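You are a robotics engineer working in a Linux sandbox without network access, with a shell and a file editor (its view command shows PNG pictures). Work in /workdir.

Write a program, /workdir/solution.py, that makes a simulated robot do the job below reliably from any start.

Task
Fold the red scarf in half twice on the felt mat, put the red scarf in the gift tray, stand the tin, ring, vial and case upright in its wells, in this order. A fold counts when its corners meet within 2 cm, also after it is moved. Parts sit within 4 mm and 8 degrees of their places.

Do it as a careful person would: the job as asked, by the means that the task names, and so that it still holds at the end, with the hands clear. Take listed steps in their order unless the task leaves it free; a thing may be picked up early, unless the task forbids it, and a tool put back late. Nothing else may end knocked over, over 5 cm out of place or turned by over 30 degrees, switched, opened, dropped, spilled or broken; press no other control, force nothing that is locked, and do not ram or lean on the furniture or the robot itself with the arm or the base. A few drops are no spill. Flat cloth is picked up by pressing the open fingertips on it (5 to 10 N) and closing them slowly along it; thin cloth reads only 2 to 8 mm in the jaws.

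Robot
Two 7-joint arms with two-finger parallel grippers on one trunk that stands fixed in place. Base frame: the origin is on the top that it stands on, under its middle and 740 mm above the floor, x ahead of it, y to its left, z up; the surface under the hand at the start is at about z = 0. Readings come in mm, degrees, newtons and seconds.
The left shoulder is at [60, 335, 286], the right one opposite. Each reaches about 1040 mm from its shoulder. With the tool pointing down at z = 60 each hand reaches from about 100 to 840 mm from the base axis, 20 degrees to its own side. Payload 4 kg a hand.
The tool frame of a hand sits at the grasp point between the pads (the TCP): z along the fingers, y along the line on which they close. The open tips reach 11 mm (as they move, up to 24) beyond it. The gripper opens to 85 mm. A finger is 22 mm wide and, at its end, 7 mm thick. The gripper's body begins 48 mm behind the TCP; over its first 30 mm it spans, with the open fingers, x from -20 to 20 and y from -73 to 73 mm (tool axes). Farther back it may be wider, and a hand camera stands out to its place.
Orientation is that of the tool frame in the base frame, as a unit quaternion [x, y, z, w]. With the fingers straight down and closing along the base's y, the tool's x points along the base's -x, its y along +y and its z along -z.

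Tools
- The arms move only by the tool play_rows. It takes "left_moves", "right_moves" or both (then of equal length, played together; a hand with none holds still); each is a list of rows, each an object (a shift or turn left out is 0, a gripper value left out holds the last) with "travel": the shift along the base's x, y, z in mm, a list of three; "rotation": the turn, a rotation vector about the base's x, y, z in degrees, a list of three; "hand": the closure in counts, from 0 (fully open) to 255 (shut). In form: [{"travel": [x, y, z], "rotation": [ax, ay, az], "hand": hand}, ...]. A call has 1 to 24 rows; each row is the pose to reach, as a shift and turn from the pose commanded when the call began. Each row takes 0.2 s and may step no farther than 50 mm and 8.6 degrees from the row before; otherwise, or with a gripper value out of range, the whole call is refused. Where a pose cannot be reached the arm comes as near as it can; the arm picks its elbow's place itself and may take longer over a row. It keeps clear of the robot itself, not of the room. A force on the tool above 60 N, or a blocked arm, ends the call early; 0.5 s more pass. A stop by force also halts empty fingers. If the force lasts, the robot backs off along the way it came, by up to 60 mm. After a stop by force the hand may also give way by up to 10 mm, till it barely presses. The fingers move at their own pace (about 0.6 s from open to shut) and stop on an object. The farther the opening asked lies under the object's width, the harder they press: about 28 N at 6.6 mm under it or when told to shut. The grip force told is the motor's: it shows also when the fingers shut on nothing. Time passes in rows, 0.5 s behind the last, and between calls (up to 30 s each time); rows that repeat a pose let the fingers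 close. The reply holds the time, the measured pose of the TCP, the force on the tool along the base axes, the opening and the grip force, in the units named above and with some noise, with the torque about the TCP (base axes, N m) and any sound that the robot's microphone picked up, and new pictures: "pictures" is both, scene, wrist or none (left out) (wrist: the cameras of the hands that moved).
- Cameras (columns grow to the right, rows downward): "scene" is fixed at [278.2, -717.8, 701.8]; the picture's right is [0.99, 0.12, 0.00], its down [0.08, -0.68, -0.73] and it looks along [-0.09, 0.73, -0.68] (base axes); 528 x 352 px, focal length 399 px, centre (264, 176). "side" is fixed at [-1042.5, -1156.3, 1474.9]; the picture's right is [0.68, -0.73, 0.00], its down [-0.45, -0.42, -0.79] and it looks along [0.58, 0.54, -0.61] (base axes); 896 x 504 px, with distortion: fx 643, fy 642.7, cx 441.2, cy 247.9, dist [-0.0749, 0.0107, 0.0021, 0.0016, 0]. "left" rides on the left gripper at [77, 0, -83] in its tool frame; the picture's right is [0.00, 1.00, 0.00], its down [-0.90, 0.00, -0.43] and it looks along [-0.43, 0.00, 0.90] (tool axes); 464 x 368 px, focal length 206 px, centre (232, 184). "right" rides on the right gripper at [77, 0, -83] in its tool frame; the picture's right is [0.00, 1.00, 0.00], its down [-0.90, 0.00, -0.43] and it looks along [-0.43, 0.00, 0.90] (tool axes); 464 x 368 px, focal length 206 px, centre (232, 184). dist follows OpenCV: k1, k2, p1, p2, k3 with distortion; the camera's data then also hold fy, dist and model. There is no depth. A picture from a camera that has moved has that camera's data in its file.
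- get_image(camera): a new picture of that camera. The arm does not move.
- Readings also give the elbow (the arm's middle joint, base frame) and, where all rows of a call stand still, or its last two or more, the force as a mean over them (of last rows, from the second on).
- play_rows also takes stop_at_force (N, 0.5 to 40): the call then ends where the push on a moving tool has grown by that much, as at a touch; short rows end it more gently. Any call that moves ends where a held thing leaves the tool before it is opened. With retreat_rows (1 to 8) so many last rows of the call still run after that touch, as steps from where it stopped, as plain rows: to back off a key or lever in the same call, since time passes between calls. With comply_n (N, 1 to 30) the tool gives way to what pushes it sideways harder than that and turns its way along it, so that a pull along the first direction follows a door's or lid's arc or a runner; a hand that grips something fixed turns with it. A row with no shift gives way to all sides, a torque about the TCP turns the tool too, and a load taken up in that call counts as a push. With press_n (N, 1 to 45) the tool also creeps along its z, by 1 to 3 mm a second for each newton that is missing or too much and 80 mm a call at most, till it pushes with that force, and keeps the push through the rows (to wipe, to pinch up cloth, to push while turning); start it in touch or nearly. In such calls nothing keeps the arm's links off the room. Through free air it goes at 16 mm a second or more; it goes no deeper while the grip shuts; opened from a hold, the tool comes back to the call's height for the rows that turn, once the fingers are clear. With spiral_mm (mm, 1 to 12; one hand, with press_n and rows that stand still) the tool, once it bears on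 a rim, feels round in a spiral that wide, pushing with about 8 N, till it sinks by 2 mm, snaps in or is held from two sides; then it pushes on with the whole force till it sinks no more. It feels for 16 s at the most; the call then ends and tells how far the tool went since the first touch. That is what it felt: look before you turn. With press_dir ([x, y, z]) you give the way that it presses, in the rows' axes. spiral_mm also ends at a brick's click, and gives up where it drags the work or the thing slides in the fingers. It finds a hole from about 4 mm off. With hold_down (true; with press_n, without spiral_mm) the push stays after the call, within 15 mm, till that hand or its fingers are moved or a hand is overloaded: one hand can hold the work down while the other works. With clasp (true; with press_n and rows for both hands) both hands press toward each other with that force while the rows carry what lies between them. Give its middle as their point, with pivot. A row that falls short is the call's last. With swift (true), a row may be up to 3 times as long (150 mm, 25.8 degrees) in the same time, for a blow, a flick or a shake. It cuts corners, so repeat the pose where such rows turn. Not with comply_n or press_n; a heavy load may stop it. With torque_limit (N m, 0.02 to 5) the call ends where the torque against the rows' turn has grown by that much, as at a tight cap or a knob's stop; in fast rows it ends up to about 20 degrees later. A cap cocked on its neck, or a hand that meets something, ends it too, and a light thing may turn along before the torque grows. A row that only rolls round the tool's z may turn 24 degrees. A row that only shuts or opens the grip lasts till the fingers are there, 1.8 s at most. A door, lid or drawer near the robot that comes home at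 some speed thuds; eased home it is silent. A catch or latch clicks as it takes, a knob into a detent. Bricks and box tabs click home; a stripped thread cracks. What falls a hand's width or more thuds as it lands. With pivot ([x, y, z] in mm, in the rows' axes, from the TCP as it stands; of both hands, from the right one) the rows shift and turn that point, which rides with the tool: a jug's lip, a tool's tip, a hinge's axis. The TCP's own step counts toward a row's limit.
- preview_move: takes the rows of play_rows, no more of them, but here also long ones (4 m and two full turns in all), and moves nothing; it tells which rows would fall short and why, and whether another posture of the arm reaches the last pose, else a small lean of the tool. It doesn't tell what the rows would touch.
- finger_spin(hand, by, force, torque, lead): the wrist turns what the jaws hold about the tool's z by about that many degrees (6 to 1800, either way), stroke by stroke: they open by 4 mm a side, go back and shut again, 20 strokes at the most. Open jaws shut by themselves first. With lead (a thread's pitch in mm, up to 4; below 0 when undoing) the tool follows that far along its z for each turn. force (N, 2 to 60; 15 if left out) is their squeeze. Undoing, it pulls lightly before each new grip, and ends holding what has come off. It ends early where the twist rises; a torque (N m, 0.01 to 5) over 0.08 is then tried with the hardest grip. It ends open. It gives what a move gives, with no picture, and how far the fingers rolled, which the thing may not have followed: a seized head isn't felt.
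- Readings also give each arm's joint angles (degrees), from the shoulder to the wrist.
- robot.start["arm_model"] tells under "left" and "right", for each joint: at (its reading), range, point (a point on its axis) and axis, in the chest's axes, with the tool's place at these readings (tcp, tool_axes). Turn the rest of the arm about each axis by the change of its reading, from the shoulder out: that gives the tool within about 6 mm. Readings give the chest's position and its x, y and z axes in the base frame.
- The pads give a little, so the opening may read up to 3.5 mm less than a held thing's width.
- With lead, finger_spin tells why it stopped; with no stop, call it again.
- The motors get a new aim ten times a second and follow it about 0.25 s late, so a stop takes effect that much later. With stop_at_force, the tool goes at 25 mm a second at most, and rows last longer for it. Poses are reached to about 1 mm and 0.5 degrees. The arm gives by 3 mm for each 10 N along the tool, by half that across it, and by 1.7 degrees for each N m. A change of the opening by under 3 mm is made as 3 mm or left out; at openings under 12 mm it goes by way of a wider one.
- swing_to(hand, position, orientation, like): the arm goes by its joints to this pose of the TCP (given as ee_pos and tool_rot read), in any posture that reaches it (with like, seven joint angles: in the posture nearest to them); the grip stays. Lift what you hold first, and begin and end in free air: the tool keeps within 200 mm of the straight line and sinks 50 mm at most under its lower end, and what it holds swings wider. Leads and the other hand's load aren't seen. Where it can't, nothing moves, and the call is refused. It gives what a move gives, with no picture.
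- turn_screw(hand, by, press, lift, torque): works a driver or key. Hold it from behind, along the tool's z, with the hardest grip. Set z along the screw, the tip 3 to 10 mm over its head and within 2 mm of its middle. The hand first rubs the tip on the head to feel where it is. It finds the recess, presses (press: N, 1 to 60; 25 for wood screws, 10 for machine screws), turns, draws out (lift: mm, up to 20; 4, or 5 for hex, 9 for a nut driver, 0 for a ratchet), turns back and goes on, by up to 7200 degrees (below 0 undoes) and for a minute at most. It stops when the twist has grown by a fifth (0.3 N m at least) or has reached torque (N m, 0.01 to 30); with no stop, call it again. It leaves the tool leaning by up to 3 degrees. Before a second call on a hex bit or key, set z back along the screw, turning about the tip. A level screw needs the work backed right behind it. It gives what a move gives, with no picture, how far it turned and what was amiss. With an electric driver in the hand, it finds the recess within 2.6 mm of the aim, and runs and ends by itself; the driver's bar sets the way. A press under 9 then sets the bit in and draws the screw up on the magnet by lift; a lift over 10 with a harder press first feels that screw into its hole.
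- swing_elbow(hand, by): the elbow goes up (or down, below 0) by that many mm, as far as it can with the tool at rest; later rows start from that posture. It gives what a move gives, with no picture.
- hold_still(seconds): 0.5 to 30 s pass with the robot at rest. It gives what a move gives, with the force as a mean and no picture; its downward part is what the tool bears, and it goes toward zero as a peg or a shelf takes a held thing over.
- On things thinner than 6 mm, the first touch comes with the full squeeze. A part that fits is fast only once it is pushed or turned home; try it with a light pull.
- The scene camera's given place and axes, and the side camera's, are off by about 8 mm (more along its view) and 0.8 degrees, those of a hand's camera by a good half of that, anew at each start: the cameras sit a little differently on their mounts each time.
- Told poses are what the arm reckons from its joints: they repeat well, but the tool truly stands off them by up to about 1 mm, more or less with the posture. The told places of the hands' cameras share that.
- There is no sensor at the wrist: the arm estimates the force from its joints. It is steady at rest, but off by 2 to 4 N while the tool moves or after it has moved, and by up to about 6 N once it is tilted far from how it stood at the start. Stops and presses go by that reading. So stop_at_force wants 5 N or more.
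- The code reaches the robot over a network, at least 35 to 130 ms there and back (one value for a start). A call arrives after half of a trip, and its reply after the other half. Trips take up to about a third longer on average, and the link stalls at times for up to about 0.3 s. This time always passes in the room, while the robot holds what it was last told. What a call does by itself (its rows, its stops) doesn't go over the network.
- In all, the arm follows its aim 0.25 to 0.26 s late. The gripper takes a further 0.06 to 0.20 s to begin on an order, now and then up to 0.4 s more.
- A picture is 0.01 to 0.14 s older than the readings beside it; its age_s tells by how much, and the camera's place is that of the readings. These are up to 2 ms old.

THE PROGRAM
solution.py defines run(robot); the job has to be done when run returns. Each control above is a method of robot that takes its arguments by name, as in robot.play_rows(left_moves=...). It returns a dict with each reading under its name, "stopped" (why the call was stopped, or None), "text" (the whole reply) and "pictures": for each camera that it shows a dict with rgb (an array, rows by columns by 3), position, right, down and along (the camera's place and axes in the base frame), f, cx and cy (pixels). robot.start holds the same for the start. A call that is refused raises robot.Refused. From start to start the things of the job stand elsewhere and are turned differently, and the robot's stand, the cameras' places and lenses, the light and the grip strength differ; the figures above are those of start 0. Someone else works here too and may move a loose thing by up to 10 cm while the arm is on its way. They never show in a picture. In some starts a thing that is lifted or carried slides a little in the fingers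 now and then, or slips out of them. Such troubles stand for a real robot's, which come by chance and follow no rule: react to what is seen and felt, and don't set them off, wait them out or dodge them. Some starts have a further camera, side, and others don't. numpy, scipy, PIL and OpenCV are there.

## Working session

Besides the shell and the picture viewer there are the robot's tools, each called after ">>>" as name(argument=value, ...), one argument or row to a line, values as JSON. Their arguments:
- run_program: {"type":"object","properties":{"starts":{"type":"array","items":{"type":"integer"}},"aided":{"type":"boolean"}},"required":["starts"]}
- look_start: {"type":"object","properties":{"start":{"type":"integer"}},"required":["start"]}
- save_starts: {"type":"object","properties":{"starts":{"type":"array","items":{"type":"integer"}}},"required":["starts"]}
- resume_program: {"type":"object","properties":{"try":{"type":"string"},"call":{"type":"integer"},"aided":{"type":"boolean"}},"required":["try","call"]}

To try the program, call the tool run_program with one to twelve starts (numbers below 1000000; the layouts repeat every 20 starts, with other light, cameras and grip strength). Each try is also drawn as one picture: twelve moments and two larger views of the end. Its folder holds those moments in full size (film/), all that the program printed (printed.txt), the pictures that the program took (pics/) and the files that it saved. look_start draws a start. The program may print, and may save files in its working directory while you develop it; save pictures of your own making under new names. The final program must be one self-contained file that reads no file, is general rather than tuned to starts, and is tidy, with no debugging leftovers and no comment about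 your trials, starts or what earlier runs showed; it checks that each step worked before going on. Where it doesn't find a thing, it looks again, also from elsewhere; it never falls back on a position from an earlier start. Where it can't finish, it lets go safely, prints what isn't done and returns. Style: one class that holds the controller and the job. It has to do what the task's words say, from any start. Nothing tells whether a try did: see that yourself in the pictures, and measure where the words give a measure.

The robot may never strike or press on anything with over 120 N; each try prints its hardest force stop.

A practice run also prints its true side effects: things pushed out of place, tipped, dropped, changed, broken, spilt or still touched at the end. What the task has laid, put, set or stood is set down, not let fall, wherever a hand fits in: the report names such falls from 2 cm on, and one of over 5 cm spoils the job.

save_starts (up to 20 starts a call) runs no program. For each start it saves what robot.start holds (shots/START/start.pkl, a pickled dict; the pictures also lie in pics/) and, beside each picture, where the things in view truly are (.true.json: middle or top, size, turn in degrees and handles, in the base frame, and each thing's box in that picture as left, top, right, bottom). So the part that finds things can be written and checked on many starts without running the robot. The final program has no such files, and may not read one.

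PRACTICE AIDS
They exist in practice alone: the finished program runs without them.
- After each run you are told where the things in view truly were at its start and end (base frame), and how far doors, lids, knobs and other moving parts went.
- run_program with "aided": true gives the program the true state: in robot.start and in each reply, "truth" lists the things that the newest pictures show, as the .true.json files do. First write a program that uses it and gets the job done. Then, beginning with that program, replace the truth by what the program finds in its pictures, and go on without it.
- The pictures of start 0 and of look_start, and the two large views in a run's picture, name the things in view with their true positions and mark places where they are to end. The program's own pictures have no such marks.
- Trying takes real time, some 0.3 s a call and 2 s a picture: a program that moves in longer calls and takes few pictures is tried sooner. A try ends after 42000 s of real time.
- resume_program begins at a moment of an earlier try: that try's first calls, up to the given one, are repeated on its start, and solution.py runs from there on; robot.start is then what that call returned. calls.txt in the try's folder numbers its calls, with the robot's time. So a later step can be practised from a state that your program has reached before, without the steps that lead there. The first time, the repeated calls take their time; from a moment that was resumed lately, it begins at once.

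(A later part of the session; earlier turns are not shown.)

```bash
cd /workdir && cat dev/p4_parts.py dev/wrap.py
```

```text
    # ------------------------------------------------------------------ handling the parts

    def measure_wells(self):
        for _ in range(2):
            above = self.within("right", self.insert[:2] + self.turned([30, 0], self.insert[5]), 240, 640)
            views = list(filter(None, [self.view_from("right", above, 130.0, yaw + self.insert[5]) for yaw in (270, 180)]))
            if views:
                pose, support = self.fit(views, "insert", self.snap(views[-1], "insert", self.insert, 12)[0])
                if support > 0.6:
                    self.insert = pose
                    return
            self.find_tray()
        raise RuntimeError("the wells cannot be made out")

    def well(self, name):
        return self.insert[:2] + self.turned([PARTS[name][2], 0], self.insert[5])

    def note_parts(self, view):
        """Notes where the parts that are not in the tray yet stand in this view."""
        found = {name: self.find_part(view, name) for name in PARTS if name not in self.done}
        self.loose.update({name: pose for name, pose in found.items() if pose is not None})

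    def search(self, name):
        """Looks at the table round the tray, from one place after the other, until the part shows."""
        self.loose.pop(name, None)
        for offset in ((120, -70), (-60, -110), (260, -110), (60, 90), (-200, -80), (330, 60)):
            point = self.within("right", self.insert[:2] + self.turned(offset, self.insert[5]), 320, 600)
            if np.linalg.norm(point) > 230:
                view = self.view_from("right", point, 330.0, 180.0 + self.bearing(point - self.shoulder["right"][:2]))
                if view:
                    self.note_parts(view)
                if name in self.loose:
                    return
        raise RuntimeError(f"the {name} is not in sight")

    def holding(self, name, foot, yaw, tilt):
        """The pose of the hand that holds a part with its foot here: the fingers leave its lowest 10 mm free."""
        rot = self.tool(yaw, tilt)
        c, s = self.heading(abs(tilt))
        return foot + (10.5 + 11 * s + 8 * c) * UP - (self.tip(PARTS[name][0]) - 8) * rot.apply(UP), rot

    def crowding(self, name, pos, rot):
        """How near the open hand comes to the other parts, the tray and the robot's own posts; 0 when clear."""
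        half = PARTS[name][0] / 2 + OPEN_BY / 2 + 4
        balls = np.array([[x, s * half, 14, 5] for x in (-7, 7) for s in (-1, 1)]
                         + [[0, s * 55, -62, 24] for s in (-1, 1)] + [[84, s * 12, -86, 16] for s in (-1, 1)], float)
        spots = pos + rot.apply(balls[:, :3])
        posts = [(pose[:2], PARTS[other][0] * (0.7 if other == "case" else 0.5), PARTS[other][1])
                 for other, pose in self.loose.items() if other != name]
        posts += [(self.shoulder["right"][:2], 55, 400), (self.chest[:2], 60, 900)]
        gaps = [np.maximum(np.linalg.norm(spots[:, :2] - place, axis=1) - radius, spots[:, 2] - top)
                for place, radius, top in posts]
        x, y = self.turned(spots[:, :2] - self.insert[:2], -self.insert[5]).T
        gaps.append(np.max([np.abs(x) - 109, np.abs(y - 107) - 150, spots[:, 2] - 30], 0))
        return float(np.clip(10 + balls[:, 3] - np.min(gaps, 0), 0, None).sum())

    def plan(self, name, pose, ruled_out):
        """Yaw at the part, yaw at the well and the tilt kept between them, so that the part stays upright."""
        def awkward(foot, yaw, tilt):
            pos, rot = self.holding(name, foot, yaw, tilt)
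            twist = (yaw - self.bearing(self.wrist("right", pos, rot))) % 360
            return 10 * (self.strain("right", pos, rot) + max(0, abs(twist - 180) - 160))

        seat = np.r_[self.well(name), WELL_FLOOR]
        plans = []
        for tilt in range(0, 37, 3):
            drop = min((self.insert[5] + a for a in (180, 0)), key=lambda yaw: awkward(seat, yaw, tilt))
            for yaw in (pose[5] + np.arange(0, 360, 90) if name == "case" else np.arange(0, 360, 15)):
                if all(abs((yaw - other + 180) % 360 - 180) > 20 for other in ruled_out):
                    cost = (tilt + awkward(seat, drop, tilt) + awkward(pose[:3], yaw, tilt)
                            + 3 * self.crowding(name, *self.holding(name, pose[:3], yaw, tilt))
                            + 6 * abs(self.heading(yaw - self.insert[5])[0]) + 0.01 * abs(yaw % 360 - 200))
                    plans.append((cost, yaw, drop, tilt))
        if not plans:
            raise RuntimeError(f"the hand cannot get at the {name}")
        return min(plans)[1:]

    def approach(self, name):
        """Comes down over a part, look by look, following it if it is moved. Gives the grasp that fits."""
        ruled_out, plan, planned, level = [], None, None, 0
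        for _ in range(16):
            if name not in self.loose:
                self.rise("right", 200.0)
                self.search(name)
                level = 0
            pose = self.loose[name]
            if plan is None or np.linalg.norm(pose[:2] - planned[:2]) > 8:
                plan, planned = self.plan(name, pose, ruled_out), pose
            yaw, drop, tilt = plan
            yaw += (pose[5] - planned[5] + 45) % 90 - 45
            pos, rot = self.holding(name, pose[:3], yaw, tilt)
            if level == len(HOVERS):
                return pose, yaw, drop, tilt
            self.rise("right", pos[2] + HOVERS[level])
            if not self.travel("right", pos + HOVERS[level] * UP, rot, grip=PARTS[name][0] + OPEN_BY):
                ruled_out.append(yaw)
                plan, level = None, 0
                continue
            view = self.look("right")
            seen = self.find_part(view, name, pose)
            if seen is None:
                del self.loose[name]
                continue
            self.loose[name] = seen
            moved = np.linalg.norm(seen[:2] - pose[:2])
            level = level + 1 if moved < (8 if level == 0 else 2.5) else 0 if moved > 8 else level
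        raise RuntimeError(f"the {name} does not keep still")

    def in_hand(self, name, offset, yaw):
        """Measures the held part. Gives its foot in the tool's frame, or None if it is gone."""
        view = self.look("right")
        if self.width("right") < PARTS[name][0] - 5:
            return None
        expected = np.r_[self.pos("right") + self.ori("right").apply(offset), 0, 0, yaw]
        pose, support = self.fit([view], name, self.snap(view, name, expected, 8)[0])
        self.report(name, view, expected, pose, support)
        return offset

    def report(self, *args):
        pass

    def pick(self, name):
        """Grips a part and lifts it. Gives its foot in the tool's frame and the hand's turn at the well, or None."""
        width = PARTS[name][0]
        pose, yaw, drop, tilt = self.approach(name)
        pos, rot = self.holding(name, pose[:3], yaw, tilt)
        self.move({"right": [(pos + (HOVERS[-1] - 4) * UP, rot)]})
        if self.move({"right": [(pos, rot)]}, step=6.0, stop_at_force=8.0):
            self.grip(["right"], width - 7)
            if abs(self.width("right") - width + 1.5) < 3.5:
                offset = self.ori("right").inv().apply(pose[:3] - self.pos("right")) * (1, 0, 1)
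                self.move({"right": [pos + CARRY * UP]}, step=20.0)
                del self.loose[name]
                offset = self.in_hand(name, offset, yaw)
                if offset is not None:
                    return offset, self.tool(drop, tilt), drop
        self.grip(["right"], width + OPEN_BY)
        self.rise("right", pos[2] + HOVERS[0])
        return None

    def seat(self, name, offset, rot, yaw):
        """Carries the held part over its well and sets it in. Tells whether it went down to the well's floor."""
        def hand(z):
            return np.r_[self.well(name), z] - rot.apply(offset), rot

        def foot():
            return (self.pos("right") + self.ori("right").apply(offset))[2]

        if not self.round_shoulder("right", *hand(CARRY)):
            return False
        self.move({"right": [hand(INSERT_TOP + 22)]})
        offset = self.in_hand(name, offset, yaw)
        if offset is None:
            return False
        self.move({"right": [hand(INSERT_TOP + 4)]})
        self.move({"right": [hand(WELL_FLOOR - 1.5)]}, step=2.0, stop_at_force=6.0)
        if foot() > INSERT_TOP - 4:
            self.rows({"right": [{}] * 3}, press_n=10.0, press_dir=[0, 0, -1], spiral_mm=4.0)
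        return foot() < INSERT_TOP - 4

    def seated(self, name, view):
        """Whether a part stands in its well in this view."""
        home = np.r_[self.well(name), WELL_FLOOR, 0, 0, self.insert[5]]
        pose, support = self.fit([view], name, self.snap(view, name, home, 4)[0])
        self.report(name, view, home, pose, support)
        return support > 0.35 and np.linalg.norm(pose[:2] - home[:2]) < 3.5

    def stand(self, name):
        for _ in range(5):
            held = self.pick(name)
            if held is None:
                continue
            went_in = self.seat(name, *held)
            self.grip(["right"], PARTS[name][0] + 8)
            self.move({"right": [self.pos("right") + 25 * UP]}, step=10.0)
            self.rise("right", 115.0)
            if self.seated(name, self.look("right")) and went_in:
                return
        raise RuntimeError(f"the {name} does not stand in its well")

    # ------------------------------------------------------------------ the job

    def let_go(self):
        """Sets down whatever a hand still holds, opens the jaws and lifts the hands."""
        for side in SIDES:
            try:
                if self.now[side + "_grip_force"] > 5 and self.width(side) > 0.25:
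                    self.move({side: [np.r_[self.pos(side)[:2], 30.0]]}, step=10.0, stop_at_force=8.0)
                self.grip([side], min(85.0, self.width(side) + 25))
                self.rise(side, 200.0)
            except self.robot.Refused as refusal:
                print(f"The {side} hand could not be cleared: {refusal}")

    def work(self):
        try:
            self.survey()
            crease, angle = self.fold_once()
            self.done.append("first fold")
            corner = self.fold_again(crease, angle)
            self.done.append("second fold")
            self.stow_scarf(corner, angle)
            self.done.append("scarf in the tray")
            self.measure_wells()
            for name in PARTS:
                self.stand(name)
                self.done.append(name)
            self.rise("right", 220.0)
            print("The scarf lies folded in the tray and the four parts stand in their wells.")
        except (RuntimeError, self.robot.Refused) as trouble:
            self.let_go()
            missing = [step for step in ("first fold", "second fold", "scarf in the tray", *PARTS)
                       if step not in self.done]
            print(f"Stopped: {trouble}. Not done: {', '.join(missing)}.")


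def run(robot):
    Job(robot).work()
"""Logging subclass for practice runs; the truth is only written down, never used."""
import os,time,pickle,sys,traceback,numpy as np
from PIL import Image
import core
from core import *
_f=open('log.txt','w')
def log(*a): _f.write(' '.join(str(x) for x in a)+'\n'); _f.flush()
import re
START=int((re.findall(r'start(\d+)',os.getcwd()) or [0])[-1])
def ri(v): return str(np.round(np.array(v,float)).astype(int).tolist()).replace(' ','')
def r1(v): return str(np.round(np.array(v,float),1).tolist()).replace(' ','')
NAMES=dict(tin='hair pin tin',ring='wooden scarf ring',vial='glitter vial',case='brooch case')
SKIP={'call','rows','follow','move','press','grip','travel','round_shoulder','swing','rise','view_from','look','carry_cloth','<listcomp>','<dictcomp>','<genexpr>'}
class W(Job):
    n=0
    def __init__(s,robot):
        super().__init__(robot); s.truth={}; s.note(robot.start); s.last={}
    def note(s,o):
        for x in o.get('truth',[]) or []: s.truth[x['name']+('_top' if 'top' in x else '')]=dict(x,n=s.n)
    def tag(s):
        f=sys._getframe(2)
        while f.f_code.co_name in SKIP: f=f.f_back
        return f.f_code.co_name
    def call(s,name,**k):
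        t=time.time(); s.n+=1; tag=s.tag()
        try: o=super().call(name,**k)
        except s.robot.Refused as e:
            log(f'[{s.n} {tag} {name}] REFUSED',e); raise
        line=f"[{s.n} {tag} {name.replace('play_rows','')}] r{time.time()-t:.0f} t={o.get('clock')}"
        for h in SIDES:
            if h+'_moves' in k or k.get('hand')==h: line+=f" {h[0]}{r1(o[h+'_ee_pos'])} F{ri(o[h+'_contact_force'])} w{o[h+'_width']} g{o[h+'_grip_force']:.0f} q{ri(o[h+'_joint angles'])}"
        s.note(o)
        for x in o.get('truth',[]) or []:
            if x['name']=='red scarf': d=f" S{ri(x['own_corners'])} top{x['top_z']:.0f} op{x['lies_open']}"
            elif x['name'] in NAMES.values() or (x['name']=='gift tray' and 'centre' in x): d=f" {x['name'].split()[-1]}{ri(x['centre'])}y{x['yaw']:.0f}t{x['tilt']:.0f}"
            else: continue
            if s.last.get(x['name'])!=d: line+=d; s.last[x['name']]=d
        log(line,*[l for l in o['text'].split('\n') if not l.startswith(('clock','left_','right_','chest','left joints allow','right joints allow','left mean','right mean','picture'))])
        for cam,p in (o.get('pictures') or {}).items():
            f=f'v{s.n:03d}_{tag}_{cam}'; Image.fromarray(np.asarray(p['rgb'],np.uint8)).save(f+'.png')
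            pickle.dump({**{a:b for a,b in p.items() if a!='rgb'},'ee':o.get(cam+'_ee_pos'),'rot':o.get(cam+'_tool_rot'),'w':o.get(cam+'_width'),'truth':s.truth,'mount':s.mount.get(cam),'insert':s.insert,'done':list(s.done)},open(f+'.pkl','wb'))
        return o
    def corners(s): return np.array(s.truth['red scarf']['own_corners']) if 'red scarf' in s.truth else None
    def spread(s,name,ref=None):
        C=s.corners()
        if C is None: return
        t=s.truth['red scarf']; D=max(np.linalg.norm(C[i]-C[j]) for i in range(4) for j in range(i))
        log('R',name,ri(C[:,:2]-(C[:,:2].mean(0) if ref is None else ref)),'z',ri(C[:,2]),'max',round(D),'top',round(t['top_z']),'op',t['lies_open'])
    def study_scarf(s,side,views):
        super().study_scarf(side,views); log('R scarf',side,r1(s.scarf[side]),'mount',r1(s.mount[side]))
    def ridge(s,h,o):
        r=super().ridge(h,o); log('R ridge',h,round(r,1),s.width(h)); return r
    def pinch(s,spots,*a):
        super().pinch(spots,*a); log('R pinch',[s.width(h) for h in spots],'g',[s.now[h+'_grip_force'] for h in spots])
    def plough(s,st):
        super().plough(st); s.spread('plough',np.array(st[-1][:2]))
    def left_behind(s,spot,inward):
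        r=super().left_behind(spot,inward); s.spread(f'lifted {r:.0f} w{s.width("right")}'); return r
    def report_bay(s,x,y): log('R bay',ri([x.min(),x.max(),y.min()-BAY,y.max()-BAY]))
    def cloth_only(s):
        try:
            s.survey(); O,a=s.fold_once(); s.stow_scarf(s.fold_again(O,a),a)
        except (RuntimeError,s.robot.Refused) as e: s.let_go(); print(e)
    def fold_once(s):
        O,a=super().fold_once(); C=s.corners()
        if C is not None: log('R lay1',ri(C[:,:2]-O),'d',ri((C[0]-C[3])[:2]),ri((C[1]-C[2])[:2]))
        return O,a
    def flip_shift(s,far,near,*a):
        r=super().flip_shift(far,near,*a); log('R seen',r1(far),r1(near),'shift',r1(r)); return r
    def fold_again(s,*a):
        r=super().fold_again(*a); s.spread('flip',r); return r
    def stow_scarf(s,*a):
        try: super().stow_scarf(*a)
        finally: s.spread('tray')
    def measure_wells(s):
        super().measure_wells(); log('R insert',r1(s.insert),s.truth.get('gift tray',{}).get('centre'))
    def plan(s,name,*a):
        r=super().plan(name,*a); log('R plan',name,ri(a[0][:2]),ri(r)); return r
    def report(s,name,view,expected,pose,support):
        t=s.truth.get(NAMES[name])
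        log('R',sys._getframe(1).f_code.co_name,name,'seen',r1(pose-expected),round(support,2),*(['true',r1(np.array(t['centre'])-[0,0,PARTS[name][1]/2]-expected[:3]),'tilt',t['tilt'],'yaw',t['yaw']] if t else []))
    def stand(s,name):
        try: super().stand(name)
        finally:
            t=s.truth.get(NAMES[name]); tr=s.truth.get('gift tray')
            if t and tr: log('R END',name,ri(np.array(t['centre'])-np.r_[np.array(tr['centre'][:2])+[PARTS[name][2],-107],8+PARTS[name][1]/2]),'tilt',t['tilt'],'yaw',t['yaw'])
    def let_go(s):
        log('R FAIL',traceback.format_exc().strip().split('\n')[-1]); super().let_go()
    def parts_only(s):
        try:
            s.survey(); s.measure_wells()
            for name in PARTS: s.stand(name); s.done.append(name)
            s.rise('right',220.)
        except (RuntimeError,s.robot.Refused) as e: s.let_go(); print(e)
```

```bash
cd /workdir && cat lg.py; ls runs | tail -14; python3 lg.py 039 '^R (ridge|pinch|lay1|seen|flip|plough|lifted|bay|tray|FAIL)'
```

```text
import sys,re,glob
run=sys.argv[1]; pat=sys.argv[2] if len(sys.argv)>2 else '.'; only=sys.argv[3:] 
for f in sorted(glob.glob(f'runs/{run}_start*/log.txt'),key=lambda f:int(f.split('start')[1].split('/')[0])):
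    st=f.split('start')[1].split('/')[0]
    if only and st not in only: continue
    print('==',st)
    for l in open(f):
        if re.search(pat,l): print(re.sub(r' r\d+ t=[\d.]+','',re.sub(r' q\[[^\]]*\]','',l.rstrip()))[:330])
038_start940
038_start960
039_start1
039_start10
039_start13
039_start17
039_start18
039_start180
039_start2
039_start3
039_start5
039_start7
039_start760
039_start8
== 1
R ridge left 0.5 15.6
R ridge right 0.9 15.1
R ridge left 2.1 15.1
R ridge right 2.9 15.6
R ridge left 6.7 14.9
R ridge left 5.6 16.1
R pinch [1.2, 1.7] g [16.2, 21.2]
R lay1 [[123,189],[137,-171],[150,-190],[154,170]] d [-31,19] [-13,19]
R seen [152.7,169.1] [149.9,-189.6] shift [0.0,2.0]
R FAIL RuntimeError: the scarf slipped out of the fingers
== 2
R ridge left 6.3 15.6
R ridge right 4.9 14.1
R pinch [1.5, 1.5] g [29.2, 28.5]
R lay1 [[150,186],[156,-174],[156,-183],[161,177]] d [-11,9] [0,9]
R seen [159.3,185.0] [155.9,-181.5] shift [0.0,2.0]
R flip [[0,3],[1,10],[-2,0],[-13,-2]] z [4,3,4,4] max 18 top 25 op 0.25
R plough [[10,-6],[10,-6],[8,-6],[-3,-5]] z [10,3,3,4] max 14 top 26 op 0.24
R plough [[-7,-6],[-2,-2],[-7,-6],[-10,-9]] z [12,3,4,11] max 13 top 33 op 0.21
R lifted 39 w2.1 [[0,0],[4,4],[0,0],[-4,-4]] z [61,52,53,58] max 13 top 79 op 0.16
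R bay [-87,88,-90,87]
R tray [[4,-4],[3,6],[-3,2],[-3,-4]] z [13,4,9,12] max 14 top 34 op 0.21
R FAIL RuntimeError: the ring does not keep still
== 3
R ridge left 4.4 14.4
R ridge right 3.7 15.3
R pinch [1.5, 1.5] g [21.0, 20.8]
R lay1 [[161,179],[156,-181],[155,-187],[164,173]] d [-3,6] [1,6]
R seen [161.7,178.5] [153.0,-184.5] shift [0.0,2.0]
R flip [[2,8],[-5,10],[-8,1],[-16,-1]] z [3,3,4,4] max 20 top 27 op 0.26
R plough [[11,-8],[4,-8],[2,-8],[-6,-8]] z [17,3,3,4] max 21 top 27 op 0.26
R plough [[2,1],[-1,-2],[-8,-9],[-11,-13]] z [11,4,4,20] max 22 top 40 op 0.22
R lifted 39 w2.4 [[6,6],[4,4],[-4,-4],[-5,-6]] z [55,49,49,62] max 19 top 84 op 0.16
R bay [-82,99,-86,90]
R tray [[8,7],[0,6],[-7,0],[-1,-13]] z [6,4,4,11] max 22 top 37 op 0.22
== 5
R ridge left 4.3 12.0
R ridge right 6.1 12.5
R pinch [1.5, 1.5] g [35.9, 35.4]
R lay1 [[153,182],[153,-178],[153,-185],[163,174]] d [-10,8] [0,7]
R seen [160.4,181.3] [153.2,-183.5] shift [0.0,2.0]
R flip [[1,6],[-5,11],[-6,0],[-15,-1]] z [4,3,3,5] max 17 top 39 op 0.25
R plough [[10,-7],[4,-4],[4,-5],[-5,-5]] z [20,3,3,5] max 21 top 39 op 0.25
R plough [[-7,-4],[-3,0],[-11,-7],[-15,-12]] z [5,4,4,11] max 18 top 39 op 0.21
R lifted 38 w3.2 [[2,2],[6,6],[-3,-2],[-6,-6]] z [51,49,49,56] max 18 top 83 op 0.15
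R bay [-90,91,-87,89]
R tray [[4,-1],[4,9],[-4,0],[-4,-7]] z [4,4,4,7] max 18 top 46 op 0.21
R FAIL RuntimeError: the ring does not keep still
== 7
R ridge left 5.5 12.4
R ridge right 6.9 11.3
R pinch [1.6, 2.1] g [35.5, 4.7]
R lay1 [[151,180],[151,-180],[153,-189],[164,171]] d [-13,9] [-2,9]
R seen [163.0,180.5] [153.8,-184.8] shift [0.0,2.0]
R flip [[-1,6],[0,13],[-1,1],[-16,-2]] z [4,3,3,4] max 22 top 25 op 0.25
R plough [[9,-8],[9,-5],[9,-8],[-6,-6]] z [18,3,3,4] max 21 top 24 op 0.24
R plough [[-9,-9],[0,-1],[-8,-7],[-10,-9]] z [25,3,5,6] max 25 top 33 op 0.22
R lifted 15 w2.1 [[-17,10],[48,-33],[-15,12],[-17,10]] z [71,3,51,51] max 103 top 76 op 0.22
R plough [[-2,-22],[9,-14],[-7,-16],[-10,-15]] z [4,3,4,4] max 19 top 28 op 0.21
R lifted 21 w1.6 [[-23,29],[22,-12],[2,-9],[0,-7]] z [61,3,4,4] max 84 top 70 op 0.22
R bay [-102,65,-18,246]
R tray [[0,-122],[8,50],[-2,88],[-5,-16]] z [4,6,3,27] max 211 top 80 op 0.21
R FAIL RuntimeError: the scarf does not lie inside the tray's bay
== 8
R ridge left 7.3 15.6
R ridge right 3.8 13.3
R pinch [1.6, 1.6] g [29.7, 30.0]
R lay1 [[147,182],[148,-177],[151,-183],[154,177]] d [-7,5] [-3,6]
R seen [150.3,182.2] [149.2,-182.2] shift [0.0,2.0]
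R flip [[3,5],[-2,8],[0,-1],[-5,2]] z [4,3,4,4] max 9 top 26 op 0.25
R plough [[12,-5],[7,-2],[10,-1],[5,-3]] z [12,3,3,4] max 11 top 27 op 0.24
R plough [[-6,-6],[-4,-3],[-9,-8],[-9,-8]] z [9,5,5,9] max 8 top 38 op 0.2
R lifted 43 w2.3 [[1,1],[3,3],[-2,-2],[-2,-2]] z [57,52,52,56] max 8 top 84 op 0.15
R bay [-85,97,-83,89]
R tray [[3,0],[1,6],[-2,-2],[-1,-4]] z [4,7,4,6] max 9 top 43 op 0.21
R FAIL RuntimeError: the case is not in sight
== 10
R ridge left 6.2 12.4
R ridge right 3.3 14.9
R pinch [1.6, 1.6] g [32.9, 33.0]
R lay1 [[150,184],[153,-176],[157,-183],[160,177]] d [-10,7] [-4,7]
R seen [160.0,182.1] [157.4,-181.8] shift [0.0,2.0]
R flip [[-1,2],[-4,8],[-2,0],[-4,3]] z [5,3,4,4] max 8 top 26 op 0.25
R plough [[9,-5],[5,-5],[8,-5],[6,-5]] z [5,3,3,4] max 4 top 25 op 0.25
R plough [[-8,-6],[-9,-5],[-14,-11],[-11,-9]] z [7,6,8,9] max 8 top 40 op 0.2
R lifted 40 w2.8 [[2,2],[2,2],[-4,-4],[-1,0]] z [53,51,53,54] max 9 top 84 op 0.16
R bay [-85,94,-87,85]
R tray [[2,2],[0,4],[-4,-4],[0,-2]] z [5,5,4,6] max 10 top 34 op 0.21
R FAIL RuntimeError: the tin is not in sight
== 13
R ridge left 6.0 13.9
R ridge right 4.0 13.9
R pinch [1.6, 1.6] g [25.0, 24.1]
R lay1 [[155,183],[157,-177],[162,-181],[161,179]] d [-6,4] [-5,4]
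R seen [159.5,181.2] [159.4,-180.5] shift [0.0,2.0]
R flip [[-4,4],[-1,13],[0,7],[-17,-1]] z [4,3,4,4] max 21 top 26 op 0.26
R plough [[6,-5],[8,-5],[9,-6],[-8,-6]] z [7,3,4,3] max 17 top 26 op 0.26
R plough [[-10,-8],[0,-4],[-8,-6],[-13,-11]] z [4,3,4,7] max 15 top 37 op 0.22
R lifted 41 w2.9 [[-2,-1],[8,4],[0,1],[-6,-4]] z [52,50,52,55] max 17 top 85 op 0.16
R bay [-93,86,-86,93]
R tray [[-1,0],[4,-7],[2,1],[-4,6]] z [4,4,4,6] max 15 top 38 op 0.22
R FAIL RuntimeError: the tin is not in sight
== 17
R ridge left 7.4 14.4
R ridge right 3.9 11.8
R pinch [1.5, 1.9] g [43.7, 6.8]
R lay1 [[149,183],[148,-178],[157,-183],[159,177]] d [-10,6] [-9,5]
R seen [158.8,180.3] [157.1,-182.1] shift [0.0,2.0]
R flip [[0,4],[-5,8],[-1,0],[0,6]] z [5,3,4,4] max 9 top 23 op 0.25
R plough [[11,-5],[4,-4],[9,-5],[10,-4]] z [5,3,3,6] max 7 top 23 op 0.25
R plough [[-8,-5],[-1,-2],[-10,-9],[-7,-5]] z [8,3,4,5] max 11 top 38 op 0.21
R lifted 21 w1.9 [[-15,13],[46,-35],[-16,9],[-15,14]] z [54,3,47,51] max 93 top 86 op 0.21
R bay [-73,104,-85,93]
R tray [[-3,-2],[19,2],[-11,0],[-6,0]] z [9,4,5,6] max 30 top 39 op 0.21
R FAIL RuntimeError: the tin is not in sight
== 18
R ridge left 5.5 14.8
R ridge right 3.9 14.8
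R pinch [1.6, 1.6] g [36.6, 35.7]
R lay1 [[152,179],[147,-181],[152,-187],[162,173]] d [-10,6] [-5,6]
R seen [160.4,179.9] [150.6,-183.9] shift [0.0,2.0]
R flip [[1,17],[-9,9],[-9,-1],[-16,2]] z [4,3,4,4] max 23 top 51 op 0.24
R plough [[13,6],[0,-3],[1,-3],[-5,-5]] z [18,3,3,4] max 25 top 51 op 0.24
R plough [[12,42],[1,-1],[-7,-9],[-6,-8]] z [53,4,5,14] max 73 top 53 op 0.21
R lifted 33 w2.9 [[3,33],[4,-6],[-3,-14],[-3,-13]] z [93,51,52,62] max 63 top 93 op 0.15
R bay [-84,87,-87,97]
R tray [[24,18],[-6,1],[-12,-8],[-8,-10]] z [58,4,4,14] max 70 top 58 op 0.21
== 180
R ridge left 7.4 15.8
R ridge right 1.2 14.4
R ridge right 6.1 15.1
R pinch [3.2, 1.4] g [2.7, 20.2]
R lay1 [[156,182],[141,-178],[143,-189],[163,171]] d [-7,11] [-2,11]
R seen [161.5,181.0] [143.9,-186.0] shift [0.0,2.0]
R flip [[2,8],[-16,13],[-18,-1],[-4,11]] z [3,3,3,3] max 22 top 30 op 0.25
R plough [[11,-6],[-7,-5],[-8,-7],[6,-4]] z [4,3,3,3] max 19 top 29 op 0.25
R plough [[-2,-3],[-5,-6],[-5,-13],[-3,-3]] z [4,4,3,4] max 10 top 36 op 0.21
R lifted 39 w2.5 [[2,3],[-2,1],[-2,-7],[2,3]] z [50,51,50,51] max 10 top 81 op 0.16
R bay [-81,98,-81,93]
R tray [[2,1],[-2,3],[-2,-8],[2,3]] z [5,4,4,5] max 11 top 36 op 0.21
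R FAIL RuntimeError: the hand cannot get at the ring
== 760
R ridge left 7.3 14.4
R ridge right 4.3 14.0
R pinch [2.0, 1.6] g [6.0, 27.4]
R lay1 [[149,182],[147,-178],[156,-183],[157,177]] d [-8,5] [-9,5]
R seen [156.6,179.6] [154.7,-181.6] shift [0.0,2.0]
R flip [[1,5],[-7,8],[-1,0],[-9,2]] z [4,3,4,4] max 10 top 35 op 0.25
R plough [[10,-6],[2,-4],[9,-4],[1,-4]] z [12,3,3,4] max 12 top 35 op 0.24
R plough [[-6,-5],[-1,-2],[-7,-7],[-8,-8]] z [13,3,4,8] max 12 top 36 op 0.2
R lifted 38 w2.4 [[-1,0],[5,3],[-2,-1],[-3,-2]] z [60,49,51,55] max 13 top 79 op 0.15
R bay [-92,90,-91,84]
R tray [[3,-4],[2,6],[-3,1],[-1,-3]] z [10,5,6,5] max 11 top 41 op 0.2
```

```bash
cd /workdir
python3 lg.py 039 '^R (insert|plan|in_hand|seated|END|FAIL)' 2 3 5 8 10 13 17 18 180 760 | cut -c1-150
```

```text
== 2
R insert [292.3,-384.1,0.0,0.0,0.0,0.0] [292.0, -277.0, 15.0]
R plan tin [546,-533] [270,180,0]
R in_hand tin seen [0.1,0.0,0.0,0.0,0.0,0.0] 0.68 true [-0.0,0.6,0.3] tilt 0 yaw -57.0
R in_hand tin seen [-0.5,-0.1,0.0,0.0,0.0,0.0] 0.48 true [-0.2,-0.1,-0.3] tilt 0 yaw -147.0
R seated tin seen [0.4,-1.4,0.0,0.0,0.0,0.0] 0.58 true [0.7,-1.9,0.5] tilt 0 yaw -147.0
R END tin [0,0,0] tilt 0 yaw -147.0
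R plan ring [161,-541] [90,180,6]
R END ring [-148,-156,-8] tilt 0 yaw -142.0
R FAIL RuntimeError: the ring does not keep still
== 3
R insert [291.6,-184.3,0.0,0.0,0.0,-0.0] [292.0, -77.0, 15.0]
R plan tin [20,-242] [270,180,33]
R in_hand tin seen [-0.3,-1.0,0.0,0.0,0.0,0.0] 0.5 true [0.3,-0.9,0.1] tilt 0 yaw 1.0
R in_hand tin seen [-2.9,-0.3,0.0,0.0,0.0,0.0] 0.74 true [-0.9,-0.4,0.2] tilt 0 yaw -89.0
R seated tin seen [-1.5,-2.0,0.0,0.0,0.0,0.0] 0.5 true [-0.6,-1.7,0.5] tilt 0 yaw -89.0
R END tin [-2,0,0] tilt 0 yaw -89.0
R plan ring [321,-288] [270,180,0]
R in_hand ring seen [-0.2,-1.0,0.0,0.0,0.0,0.0] 0.74 true [0.0,-0.2,-0.0] tilt 0 yaw 91.0
R in_hand ring seen [-0.8,0.3,0.0,0.0,0.0,0.0] 0.75 true [-0.4,-0.3,-0.2] tilt 0 yaw 1.0
R seated ring seen [-1.9,-0.3,0.0,0.0,0.0,0.0] 1.0 true [-1.1,-0.7,0.0] tilt 0 yaw 1.0
R END ring [-2,1,0] tilt 0 yaw 1.0
R plan vial [84,-148] [210,180,18]
R plan vial [373,-271] [270,180,0]
R in_hand vial seen [0.3,0.5,0.0,0.0,0.0,0.0] 0.68 true [-0.1,0.2,0.1] tilt 0 yaw -58.0
R in_hand vial seen [-0.1,-0.2,0.0,0.0,0.0,0.0] 0.8 true [0.1,-0.0,-0.1] tilt 0 yaw -147.0
R seated vial seen [0.9,-1.9,0.0,0.0,0.0,0.0] 0.52 true [0.9,0.3,0.0] tilt 0 yaw -147.0
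R END vial [0,1,0] tilt 0 yaw -147.0
R plan case [111,-154] [276,180,15]
R plan case [108,-137] [282,180,12]
R in_hand case seen [0.5,0.4,0.0,0.0,0.0,0.9] 0.68 true [-0.3,-0.4,0.3] tilt 0 yaw 102.0
R in_hand case seen [-0.8,-0.3,0.0,0.0,0.0,-1.1] 0.51 true [-0.5,0.0,-0.1] tilt 1 yaw 0.0
R seated case seen [-0.9,0.6,0.0,0.0,0.0,-0.2] 0.92 true [-0.6,0.3,0.5] tilt 0 yaw 0.0
R END case [-1,1,0] tilt 0 yaw 0.0
== 5
R insert [292.1,-184.8,0.0,0.0,0.0,-0.1] [292.0, -77.0, 15.0]
R plan tin [571,-370] [270,180,0]
R in_hand tin seen [-0.2,-0.4,0.0,0.0,0.0,0.0] 0.76 true [-0.1,0.8,0.3] tilt 0 yaw -5.0
R in_hand tin seen [-0.3,-0.4,0.0,0.0,0.0,0.0] 0.42 true [0.5,0.1,0.6] tilt 0 yaw -95.0
R seated tin seen [0.7,-3.3,0.0,0.0,0.0,0.0] 0.46 true [0.9,-2.1,0.5] tilt 0 yaw -96.0
R END tin [0,0,0] tilt 0 yaw -96.0
R plan ring [149,-110] [195,180,6]
R plan ring [125,-100] [270,180,3]
R plan ring [149,-110] [195,180,6]
R plan ring [125,-101] [270,180,3]
R plan ring [4,34] [270,180,36]
R plan ring [127,-102] [270,180,3]
R plan ring [4,35] [270,180,36]
R plan ring [123,-99] [270,180,3]
R plan ring [149,-111] [195,180,6]
R plan ring [125,-100] [270,180,3]
R plan ring [4,35] [270,180,36]
R plan ring [123,-101] [270,180,3]
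R plan ring [148,-111] [195,180,6]
R plan ring [125,-100] [270,180,3]
R plan ring [3,34] [270,180,36]
R END ring [-184,87,-8] tilt 0 yaw -146.0
R FAIL RuntimeError: the ring does not keep still
== 8
R insert [291.3,-183.9,0.0,0.0,0.0,0.2] [292.0, -77.0, 15.0]
R plan tin [266,-333] [195,180,9]
R in_hand tin seen [-0.3,0.2,0.0,0.0,0.0,0.0] 0.8 true [0.3,-0.7,-0.0] tilt 0 yaw -120.0
R in_hand tin seen [-0.2,-0.0,0.0,0.0,0.0,0.0] 0.46 true [1.4,-0.6,-0.4] tilt 0 yaw -135.0
R seated tin seen [0.5,-3.3,0.0,0.0,0.0,0.0] 0.42 true [1.7,-4.4,0.5] tilt 0 yaw -136.0
R END tin [0,-1,0] tilt 0 yaw -136.0
R plan ring [85,-217] [270,180,27]
R in_hand ring seen [-0.5,0.4,0.0,0.0,0.0,0.0] 1.0 true [0.3,0.2,-0.6] tilt 0 yaw -64.0
R in_hand ring seen [-0.3,0.3,0.0,0.0,0.0,0.0] 1.0 true [0.6,-0.3,-0.6] tilt 0 yaw -160.0
R seated ring seen [-0.0,-1.6,0.0,0.0,0.0,0.0] 1.0 true [1.2,-2.1,0.0] tilt 0 yaw -162.0
R END ring [0,1,0] tilt 0 yaw -162.0
R plan vial [417,-369] [270,180,0]
R in_hand vial seen [-0.4,0.2,0.0,0.0,0.0,0.0] 0.66 true [0.0,-0.8,0.3] tilt 0 yaw 118.0
R in_hand vial seen [0.0,-0.0,0.0,0.0,0.0,0.0] 0.86 true [0.8,-0.6,-0.1] tilt 0 yaw 29.0
R seated vial seen [-0.2,-3.5,0.0,0.0,0.0,0.0] 0.42 true [1.2,-5.0,0.0] tilt 0 yaw 29.0
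R END vial [-2,-1,0] tilt 0 yaw 29.0
R plan case [506,-315] [284,180,9]
R in_hand case seen [-1.1,0.1,0.0,0.0,0.0,-1.2] 0.87 true [-0.2,-0.1,1.1] tilt 0 yaw 104.0
R in_hand case seen [0.8,0.1,0.0,0.0,0.0,-0.8] 0.62 true [1.1,-0.7,0.3] tilt 0 yaw 0.0
R seated case seen [3.3,-2.3,0.0,0.0,0.0,-0.4] 0.96 true [4.7,-3.8,0.5] tilt 0 yaw 0.0
R END case [-1,-1,0] tilt 0 yaw 0.0
R FAIL RuntimeError: the case is not in sight
== 10
R insert [292.5,-185.0,0.0,0.0,0.0,-0.1] [292.0, -77.0, 15.0]
R plan tin [593,-301] [270,180,0]
R in_hand tin seen [0.2,-0.6,0.0,0.0,0.0,0.0] 0.77 true [-0.4,1.7,-0.3] tilt 0 yaw 20.0
R in_hand tin seen [-0.0,-0.1,0.0,0.0,0.0,0.0] 0.43 true [0.3,0.7,0.3] tilt 0 yaw -70.0
R seated tin seen [-1.9,-0.2,0.0,0.0,0.0,0.0] 0.41 true [-1.5,0.1,0.5] tilt 0 yaw -79.0
R END tin [-1,-1,0] tilt 0 yaw -79.0
R FAIL RuntimeError: the tin is not in sight
== 13
R insert [292.2,-484.8,0.0,0.0,0.0,-0.1] [292.0, -377.0, 15.0]
R plan tin [490,-627] [270,180,0]
R in_hand tin seen [-0.1,-0.1,0.0,0.0,0.0,0.0] 0.65 true [0.2,0.2,-0.0] tilt 0 yaw -102.0
R in_hand tin seen [-0.5,-0.4,0.0,0.0,0.0,0.0] 0.41 true [0.7,-0.1,-0.4] tilt 0 yaw 167.0
R seated tin seen [-0.4,-6.9,0.0,0.0,0.0,0.0] 0.4 true [-0.2,-6.1,0.5] tilt 0 yaw 168.0
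R END tin [-4,-2,0] tilt 0 yaw 168.0
R FAIL RuntimeError: the tin is not in sight
== 17
R insert [292.5,-185.1,0.0,0.0,0.0,-0.1] [292.0, -78.0, 15.0]
R plan tin [337,-334] [270,180,0]
R in_hand tin seen [0.3,0.2,0.0,0.0,0.0,0.0] 0.65 true [0.1,0.9,-0.7] tilt 0 yaw 129.0
R in_hand tin seen [0.4,-0.7,0.0,0.0,0.0,0.0] 0.44 true [0.9,0.1,-0.0] tilt 0 yaw 39.0
R seated tin seen [0.9,-4.0,0.0,0.0,0.0,0.0] 0.47 true [1.5,-3.8,0.5] tilt 0 yaw 39.0
R END tin [1,-1,0] tilt 0 yaw 39.0
R FAIL RuntimeError: the tin is not in sight
== 18
R insert [242.8,-183.8,0.0,0.0,0.0,-0.0] [242.0, -77.0, 15.0]
R plan tin [374,-303] [270,180,0]
R in_hand tin seen [0.8,-0.2,0.0,0.0,0.0,0.0] 0.8 true [-0.2,-0.9,-0.5] tilt 0 yaw -98.0
R in_hand tin seen [-0.7,0.1,0.0,0.0,0.0,0.0] 0.49 true [-0.8,0.0,0.2] tilt 1 yaw 172.0
R seated tin seen [0.4,-2.5,0.0,0.0,0.0,0.0] 0.59 true [0.2,-3.1,0.5] tilt 0 yaw 171.0
R END tin [0,0,0] tilt 0 yaw 171.0
R plan ring [189,-350] [150,180,24]
R in_hand ring seen [-0.3,0.8,0.0,0.0,0.0,0.0] 1.0 true [-1.8,1.0,0.4] tilt 0 yaw 143.0
R in_hand ring seen [-0.7,0.2,0.0,0.0,0.0,0.0] 1.0 true [-2.0,-0.7,-0.3] tilt 0 yaw 173.0
R seated ring seen [0.6,-0.5,0.0,0.0,0.0,0.0] 1.0 true [-0.3,-1.2,0.0] tilt 0 yaw 169.0
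R END ring [0,1,0] tilt 0 yaw 169.0
R plan vial [450,-348] [270,180,9]
R in_hand vial seen [0.5,-0.3,0.0,0.0,0.0,0.0] 0.79 true [-0.0,-0.5,-0.1] tilt 0 yaw 24.0
R in_hand vial seen [0.2,-0.2,0.0,0.0,0.0,0.0] 0.77 true [-0.6,-0.3,-0.1] tilt 1 yaw -60.0
R seated vial seen [1.8,-0.3,0.0,0.0,0.0,0.0] 0.76 true [1.7,-0.2,0.0] tilt 0 yaw -60.0
R END vial [0,1,0] tilt 0 yaw -60.0
R plan case [180,-276] [201,180,24]
R plan case [224,-358] [121,180,21]
R in_hand case seen [0.6,-0.0,0.0,0.0,0.0,-0.0] 0.66 true [-0.2,0.7,0.3] tilt 0 yaw -59.0
R in_hand case seen [5.6,-0.3,0.0,0.0,0.0,-0.5] 0.72 true [-0.4,-0.5,-1.7] tilt 4 yaw 0.0
R seated case seen [-0.4,-1.2,0.0,0.0,0.0,-0.1] 0.93 true [-0.8,-1.2,0.5] tilt 0 yaw 0.0
R END case [-1,0,0] tilt 0 yaw 0.0
== 180
R insert [291.7,-184.4,0.0,0.0,0.0,-0.2] [292.0, -78.0, 15.0]
R plan tin [83,-223] [270,180,30]
R in_hand tin seen [-0.1,0.1,0.0,0.0,0.0,0.0] 0.55 true [0.3,0.7,0.3] tilt 0 yaw -163.0
R in_hand tin seen [-0.9,0.7,0.0,0.0,0.0,0.0] 0.72 true [0.6,-0.5,0.4] tilt 0 yaw 107.0
R seated tin seen [-0.4,-1.6,0.0,0.0,0.0,0.0] 0.46 true [1.3,-1.4,0.5] tilt 0 yaw 107.0
R END tin [0,0,0] tilt 0 yaw 107.0
R plan ring [-39,-27] [30,180,24]
R plan ring [-39,-27] [0,180,36]
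R plan ring [-39,-27] [60,180,21]
R plan ring [-39,-27] [330,180,36]
R plan ring [-39,-27] [90,180,12]
R plan ring [-39,-27] [300,180,36]
R plan ring [-39,-27] [240,180,36]
R plan ring [-39,-27] [195,180,36]
R plan ring [-39,-27] [270,180,36]
R plan ring [-39,-27] [165,180,21]
R plan ring [-39,-27] [135,180,0]
R END ring [-122,-123,-8] tilt 0 yaw 4.0
R FAIL RuntimeError: the hand cannot get at the ring
== 760
R insert [293.1,-184.7,0.0,0.0,0.0,-0.0] [292.0, -77.0, 15.0]
R plan tin [85,-225] [270,180,30]
R in_hand tin seen [1.5,-0.9,0.0,0.0,0.0,0.0] 0.55 true [0.1,0.6,-0.1] tilt 0 yaw -163.0
R in_hand tin seen [-0.1,0.2,0.0,0.0,0.0,0.0] 0.53 true [-0.0,0.1,0.5] tilt 1 yaw 108.0
R seated tin seen [1.0,-3.3,0.0,0.0,0.0,0.0] 0.45 true [0.9,-3.2,0.5] tilt 0 yaw 107.0
R END tin [1,-1,0] tilt 0 yaw 107.0
R plan ring [186,-312] [195,180,24]
R plan ring [271,-358] [135,180,9]
R in_hand ring seen [-0.1,-0.1,0.0,0.0,0.0,0.0] 0.96 true [-0.7,0.5,-0.1] tilt 0 yaw -2.0
R in_hand ring seen [0.0,-0.7,0.0,0.0,0.0,0.0] 1.0 true [-1.4,-0.7,-0.1] tilt 0 yaw 43.0
R seated ring seen [-1.7,-0.5,0.0,0.0,0.0,0.0] 1.0 true [-1.6,-0.3,0.0] tilt 0 yaw 43.0
R END ring [-2,1,0] tilt 0 yaw 43.0
R plan vial [102,-142] [270,180,12]
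R in_hand vial seen [0.6,0.2,0.0,0.0,0.0,0.0] 0.77 true [0.2,0.3,0.2] tilt 0 yaw -26.0
R in_hand vial seen [1.4,-0.3,0.0,0.0,0.0,0.0] 0.96 true [0.8,0.1,-0.4] tilt 1 yaw -116.0
R seated vial seen [1.6,-1.3,0.0,0.0,0.0,0.0] 0.89 true [0.4,-0.3,0.0] tilt 0 yaw -116.0
R END vial [0,1,0] tilt 0 yaw -116.0
R plan case [393,-307] [226,180,9]
R in_hand case seen [0.9,-0.8,0.0,0.0,0.0,0.7] 0.63 true [-0.8,-0.3,0.2] tilt 0 yaw -133.0
R in_hand case seen [1.7,-0.8,0.0,0.0,0.0,0.4] 0.58 true [-0.8,0.1,-0.1] tilt 0 yaw -180.0
R seated case seen [-0.0,0.3,0.0,0.0,0.0,-0.2] 0.89 true [-1.1,-0.3,0.5] tilt 0 yaw 180.0
R END case [-1,1,0] tilt 0 yaw 180.0
```

```bash
cd /workdir && python3 lg.py 039 '.' 760 | tail -22 | cut -c1-260; python3 lg.py 039 '.' 8 | grep -A16 'in_hand case' | tail -22| cut -c1-260; ls runs/039_start760 | head -20
```

```text
[141 approach ] r[395.5,-305.9,142.4] F[0,0,0] w59.6 g0
[142 approach ] r[394.1,-305.5,87.0] F[0,0,0] w59.6 g0
[143 approach ] r[394.3,-305.6,87.3] F[0,0,0] w59.6 g0
[144 pick ] r[394.5,-305.4,83.5] F[0,0,0] w59.6 g0
[145 pick ] r[394.2,-305.1,32.2] F[0,0,0] w59.6 g0
[146 pick ] r[394.2,-305.0,32.3] F[0,0,0] w43.2 g16 case[392,-307,15]y-133t0
[147 pick ] r[394.3,-305.2,83.1] F[0,0,0] w43.2 g16 case[392,-307,65]y-134t0
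[148 in_hand ] r[394.2,-305.2,82.6] F[1,0,0] w43.2 g16 case[392,-307,65]y-133t0
R in_hand case seen [0.9,-0.8,0.0,0.0,0.0,0.7] 0.63 true [-0.8,-0.3,0.2] tilt 0 yaw -133.0
[149 seat ] r[218.3,-184.8,82.7] F[1,0,0] w43.2 g16 vial[258,-177,27]y-140t66 case[216,-185,65]y180t0
[150 seat ] r[217.8,-184.9,69.6] F[0,1,1] w43.2 g16 case[215,-185,52]y-180t0
[151 in_hand ] r[217.9,-185.0,69.9] F[0,0,1] w43.2 g16
R in_hand case seen [1.7,-0.8,0.0,0.0,0.0,0.4] 0.58 true [-0.8,0.1,-0.1] tilt 0 yaw -180.0
[152 seat ] r[219.1,-184.7,52.6] F[0,0,1] w43.2 g16 case[216,-185,35]y-180t0
[153 seat ] r[217.6,-184.9,40.6] F[0,0,1] w43.2 g16 case[215,-185,23]y-180t0 stopped in row 7 (right hand): the force on the tool changed by as much as was asked; the commanded pose now lies on the row's line, as far along as the tool got
[154 stand ] r[217.6,-184.9,40.6] F[0,0,1] w52.8 g0 vial[258,-177,27]y-140t67 case[215,-185,23]y180t0
[155 stand ] r[217.9,-184.6,65.7] F[0,1,0] w52.8 g0
[156 stand ] r[217.4,-184.4,115.3] F[-1,1,1] w52.8 g0
[157 stand ] r[217.5,-184.4,115.0] F[-1,1,1] w52.8 g0
R seated case seen [-0.0,0.3,0.0,0.0,0.0,-0.2] 0.89 true [-1.1,-0.3,0.5] tilt 0 yaw 180.0
R END case [-1,1,0] tilt 0 yaw 180.0
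[158 work ] r[217.8,-184.5,220.7] F[0,0,1] w52.8 g0
R in_hand case seen [-1.1,0.1,0.0,0.0,0.0,-1.2] 0.87 true [-0.2,-0.1,1.1] tilt 0 yaw 104.0
[146 seat ] r[217.3,-184.7,83.7] F[1,-1,1] w43.7 g22 vial[258,-180,26]y39t67 case[216,-185,65]y0t0
[147 seat ] r[216.2,-183.5,71.3] F[2,-1,1] w43.7 g22 case[215,-184,53]y0t0
[148 in_hand ] r[216.3,-183.3,71.4] F[2,-1,1] w43.7 g23
R in_hand case seen [0.8,0.1,0.0,0.0,0.0,-0.8] 0.62 true [1.1,-0.7,0.3] tilt 0 yaw 0.0
[149 seat ] r[216.8,-184.8,52.9] F[2,0,1] w43.7 g23 vial[258,-180,26]y38t68 case[216,-185,35]y0t0
[150 seat ] r[217.0,-184.4,48.9] F[2,-1,2] w43.7 g23 vial[258,-180,26]y37t68 case[216,-185,31]y0t0 stopped in row 4 (right hand): the force on the tool changed by as much as was asked; the commanded pose now lies on the row's line, as far along as the tool got
[151 seat ] r[220.1,-187.0,41.0] F[1,-1,2] w43.2 g23 S[[334,-92,4],[332,-87,7],[329,-95,5],[330,-95,7]] top43 op0.21 tin[371,-188,21]y-136t0 ring[313,-187,21]y-162t0 vial[262,-179,26]y36t68 case[219,-188,23]y0t0 tray[297,-80,15]y-90t0 the right tool went since
[152 stand ] r[220.1,-186.9,40.9] F[1,-1,2] w52.5 g0
[153 stand ] r[220.0,-187.5,65.8] F[1,-2,2] w52.5 g0
[154 stand ] r[220.0,-187.1,115.0] F[2,-2,2] w52.5 g0
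[155 stand ] r[220.0,-187.1,115.0] F[2,-2,2] w52.5 g0
R seated case seen [3.3,-2.3,0.0,0.0,0.0,-0.4] 0.96 true [4.7,-3.8,0.5] tilt 0 yaw 0.0
[156 approach ] r[220.0,-187.7,200.3] F[2,-1,0] w52.5 g0
[157 search ] r[411.6,-252.3,329.8] F[0,-1,0] w85.3 g0
[158 search ] r[411.6,-252.3,329.8] F[0,-1,0] w85.3 g0
[159 search ] r[373.2,-264.9,329.9] F[1,0,2] w85.3 g0
[160 search ] r[373.5,-265.1,329.8] F[1,0,1] w85.3 g0
[161 search ] r[552.3,-292.9,329.2] F[1,-1,1] w85.3 g0
[162 search ] r[551.9,-292.9,330.2] F[1,-1,2] w85.3 g0
[163 search ] r[350.2,-93.5,330.0] F[0,0,1] w85.3 g0
calls.txt
film
film.png
log.txt
pics
printed.txt
solution.py
v005_survey_left.pkl
v005_survey_left.png
v006_survey_right.pkl
v006_survey_right.png
v009_study_scarf_left.pkl
v009_study_scarf_left.png
v011_study_scarf_left.pkl
v011_study_scarf_left.png
v013_study_scarf_left.pkl
v013_study_scarf_left.png
v015_study_scarf_left.pkl
v015_study_scarf_left.png
v018_study_scarf_right.pkl
```

```bash
cd /workdir
grep -l "left the tool\|held thing" runs/027_*/log.txt runs/039_*/log.txt; for f in runs/027_*/log.txt runs/039_*/log.txt; do grep -H "seat \|pick \|in_hand " $f | grep -i "left the\|leaves\|thud\|slip" | cut -c1-420; done
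```

```text
runs/027_start0/log.txt
runs/027_start4/log.txt
runs/027_start738/log.txt
runs/027_start9/log.txt
runs/039_start1/log.txt
runs/039_start18/log.txt
runs/027_start0/log.txt:[121 seat ] r1 t=238.3 r[314.6,-184.3,81.2] F[2,0,-1] w24.8 g0 q[24,35,5,113,-13,56,-10] ring[308,-185,21]y-14t0 stopped in row 1 (right hand): the held thing left the tool; the commanded pose is now the measured one
runs/027_start4/log.txt:[91 seat ] r6 t=195.4 r[413.7,-513.6,81.0] F[0,0,0] w40.8 g0 q[-19,31,12,114,-11,35,53] S[[372,-252,6],[307,-322,4],[364,-258,4],[369,-258,7]] top47 op0.2 tin[445,-559,13]y147t0 tray[287,-376,15]y-91t0 stopped in row 7 (right hand): the held thing left the tool; the commanded pose is now the measured one
runs/027_start738/log.txt:[40 pick ] r1 t=85.4 r[373.4,-303.5,80.7] F[1,0,-1] w42.8 g0 q[-2,24,-9,129,8,27,77] tin[371,-305,13]y-100t0 stopped in row 3 (right hand): the held thing left the tool; the commanded pose is now the measured one
runs/027_start9/log.txt:[139 pick ] r1 t=271.3 r[465.9,-744.7,80.4] F[2,-2,1] w37.2 g0 q[-48,49,-4,74,4,57,131] case[465,-746,15]y-92t0 stopped in row 3 (right hand): the held thing left the tool; the commanded pose is now the measured one
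```

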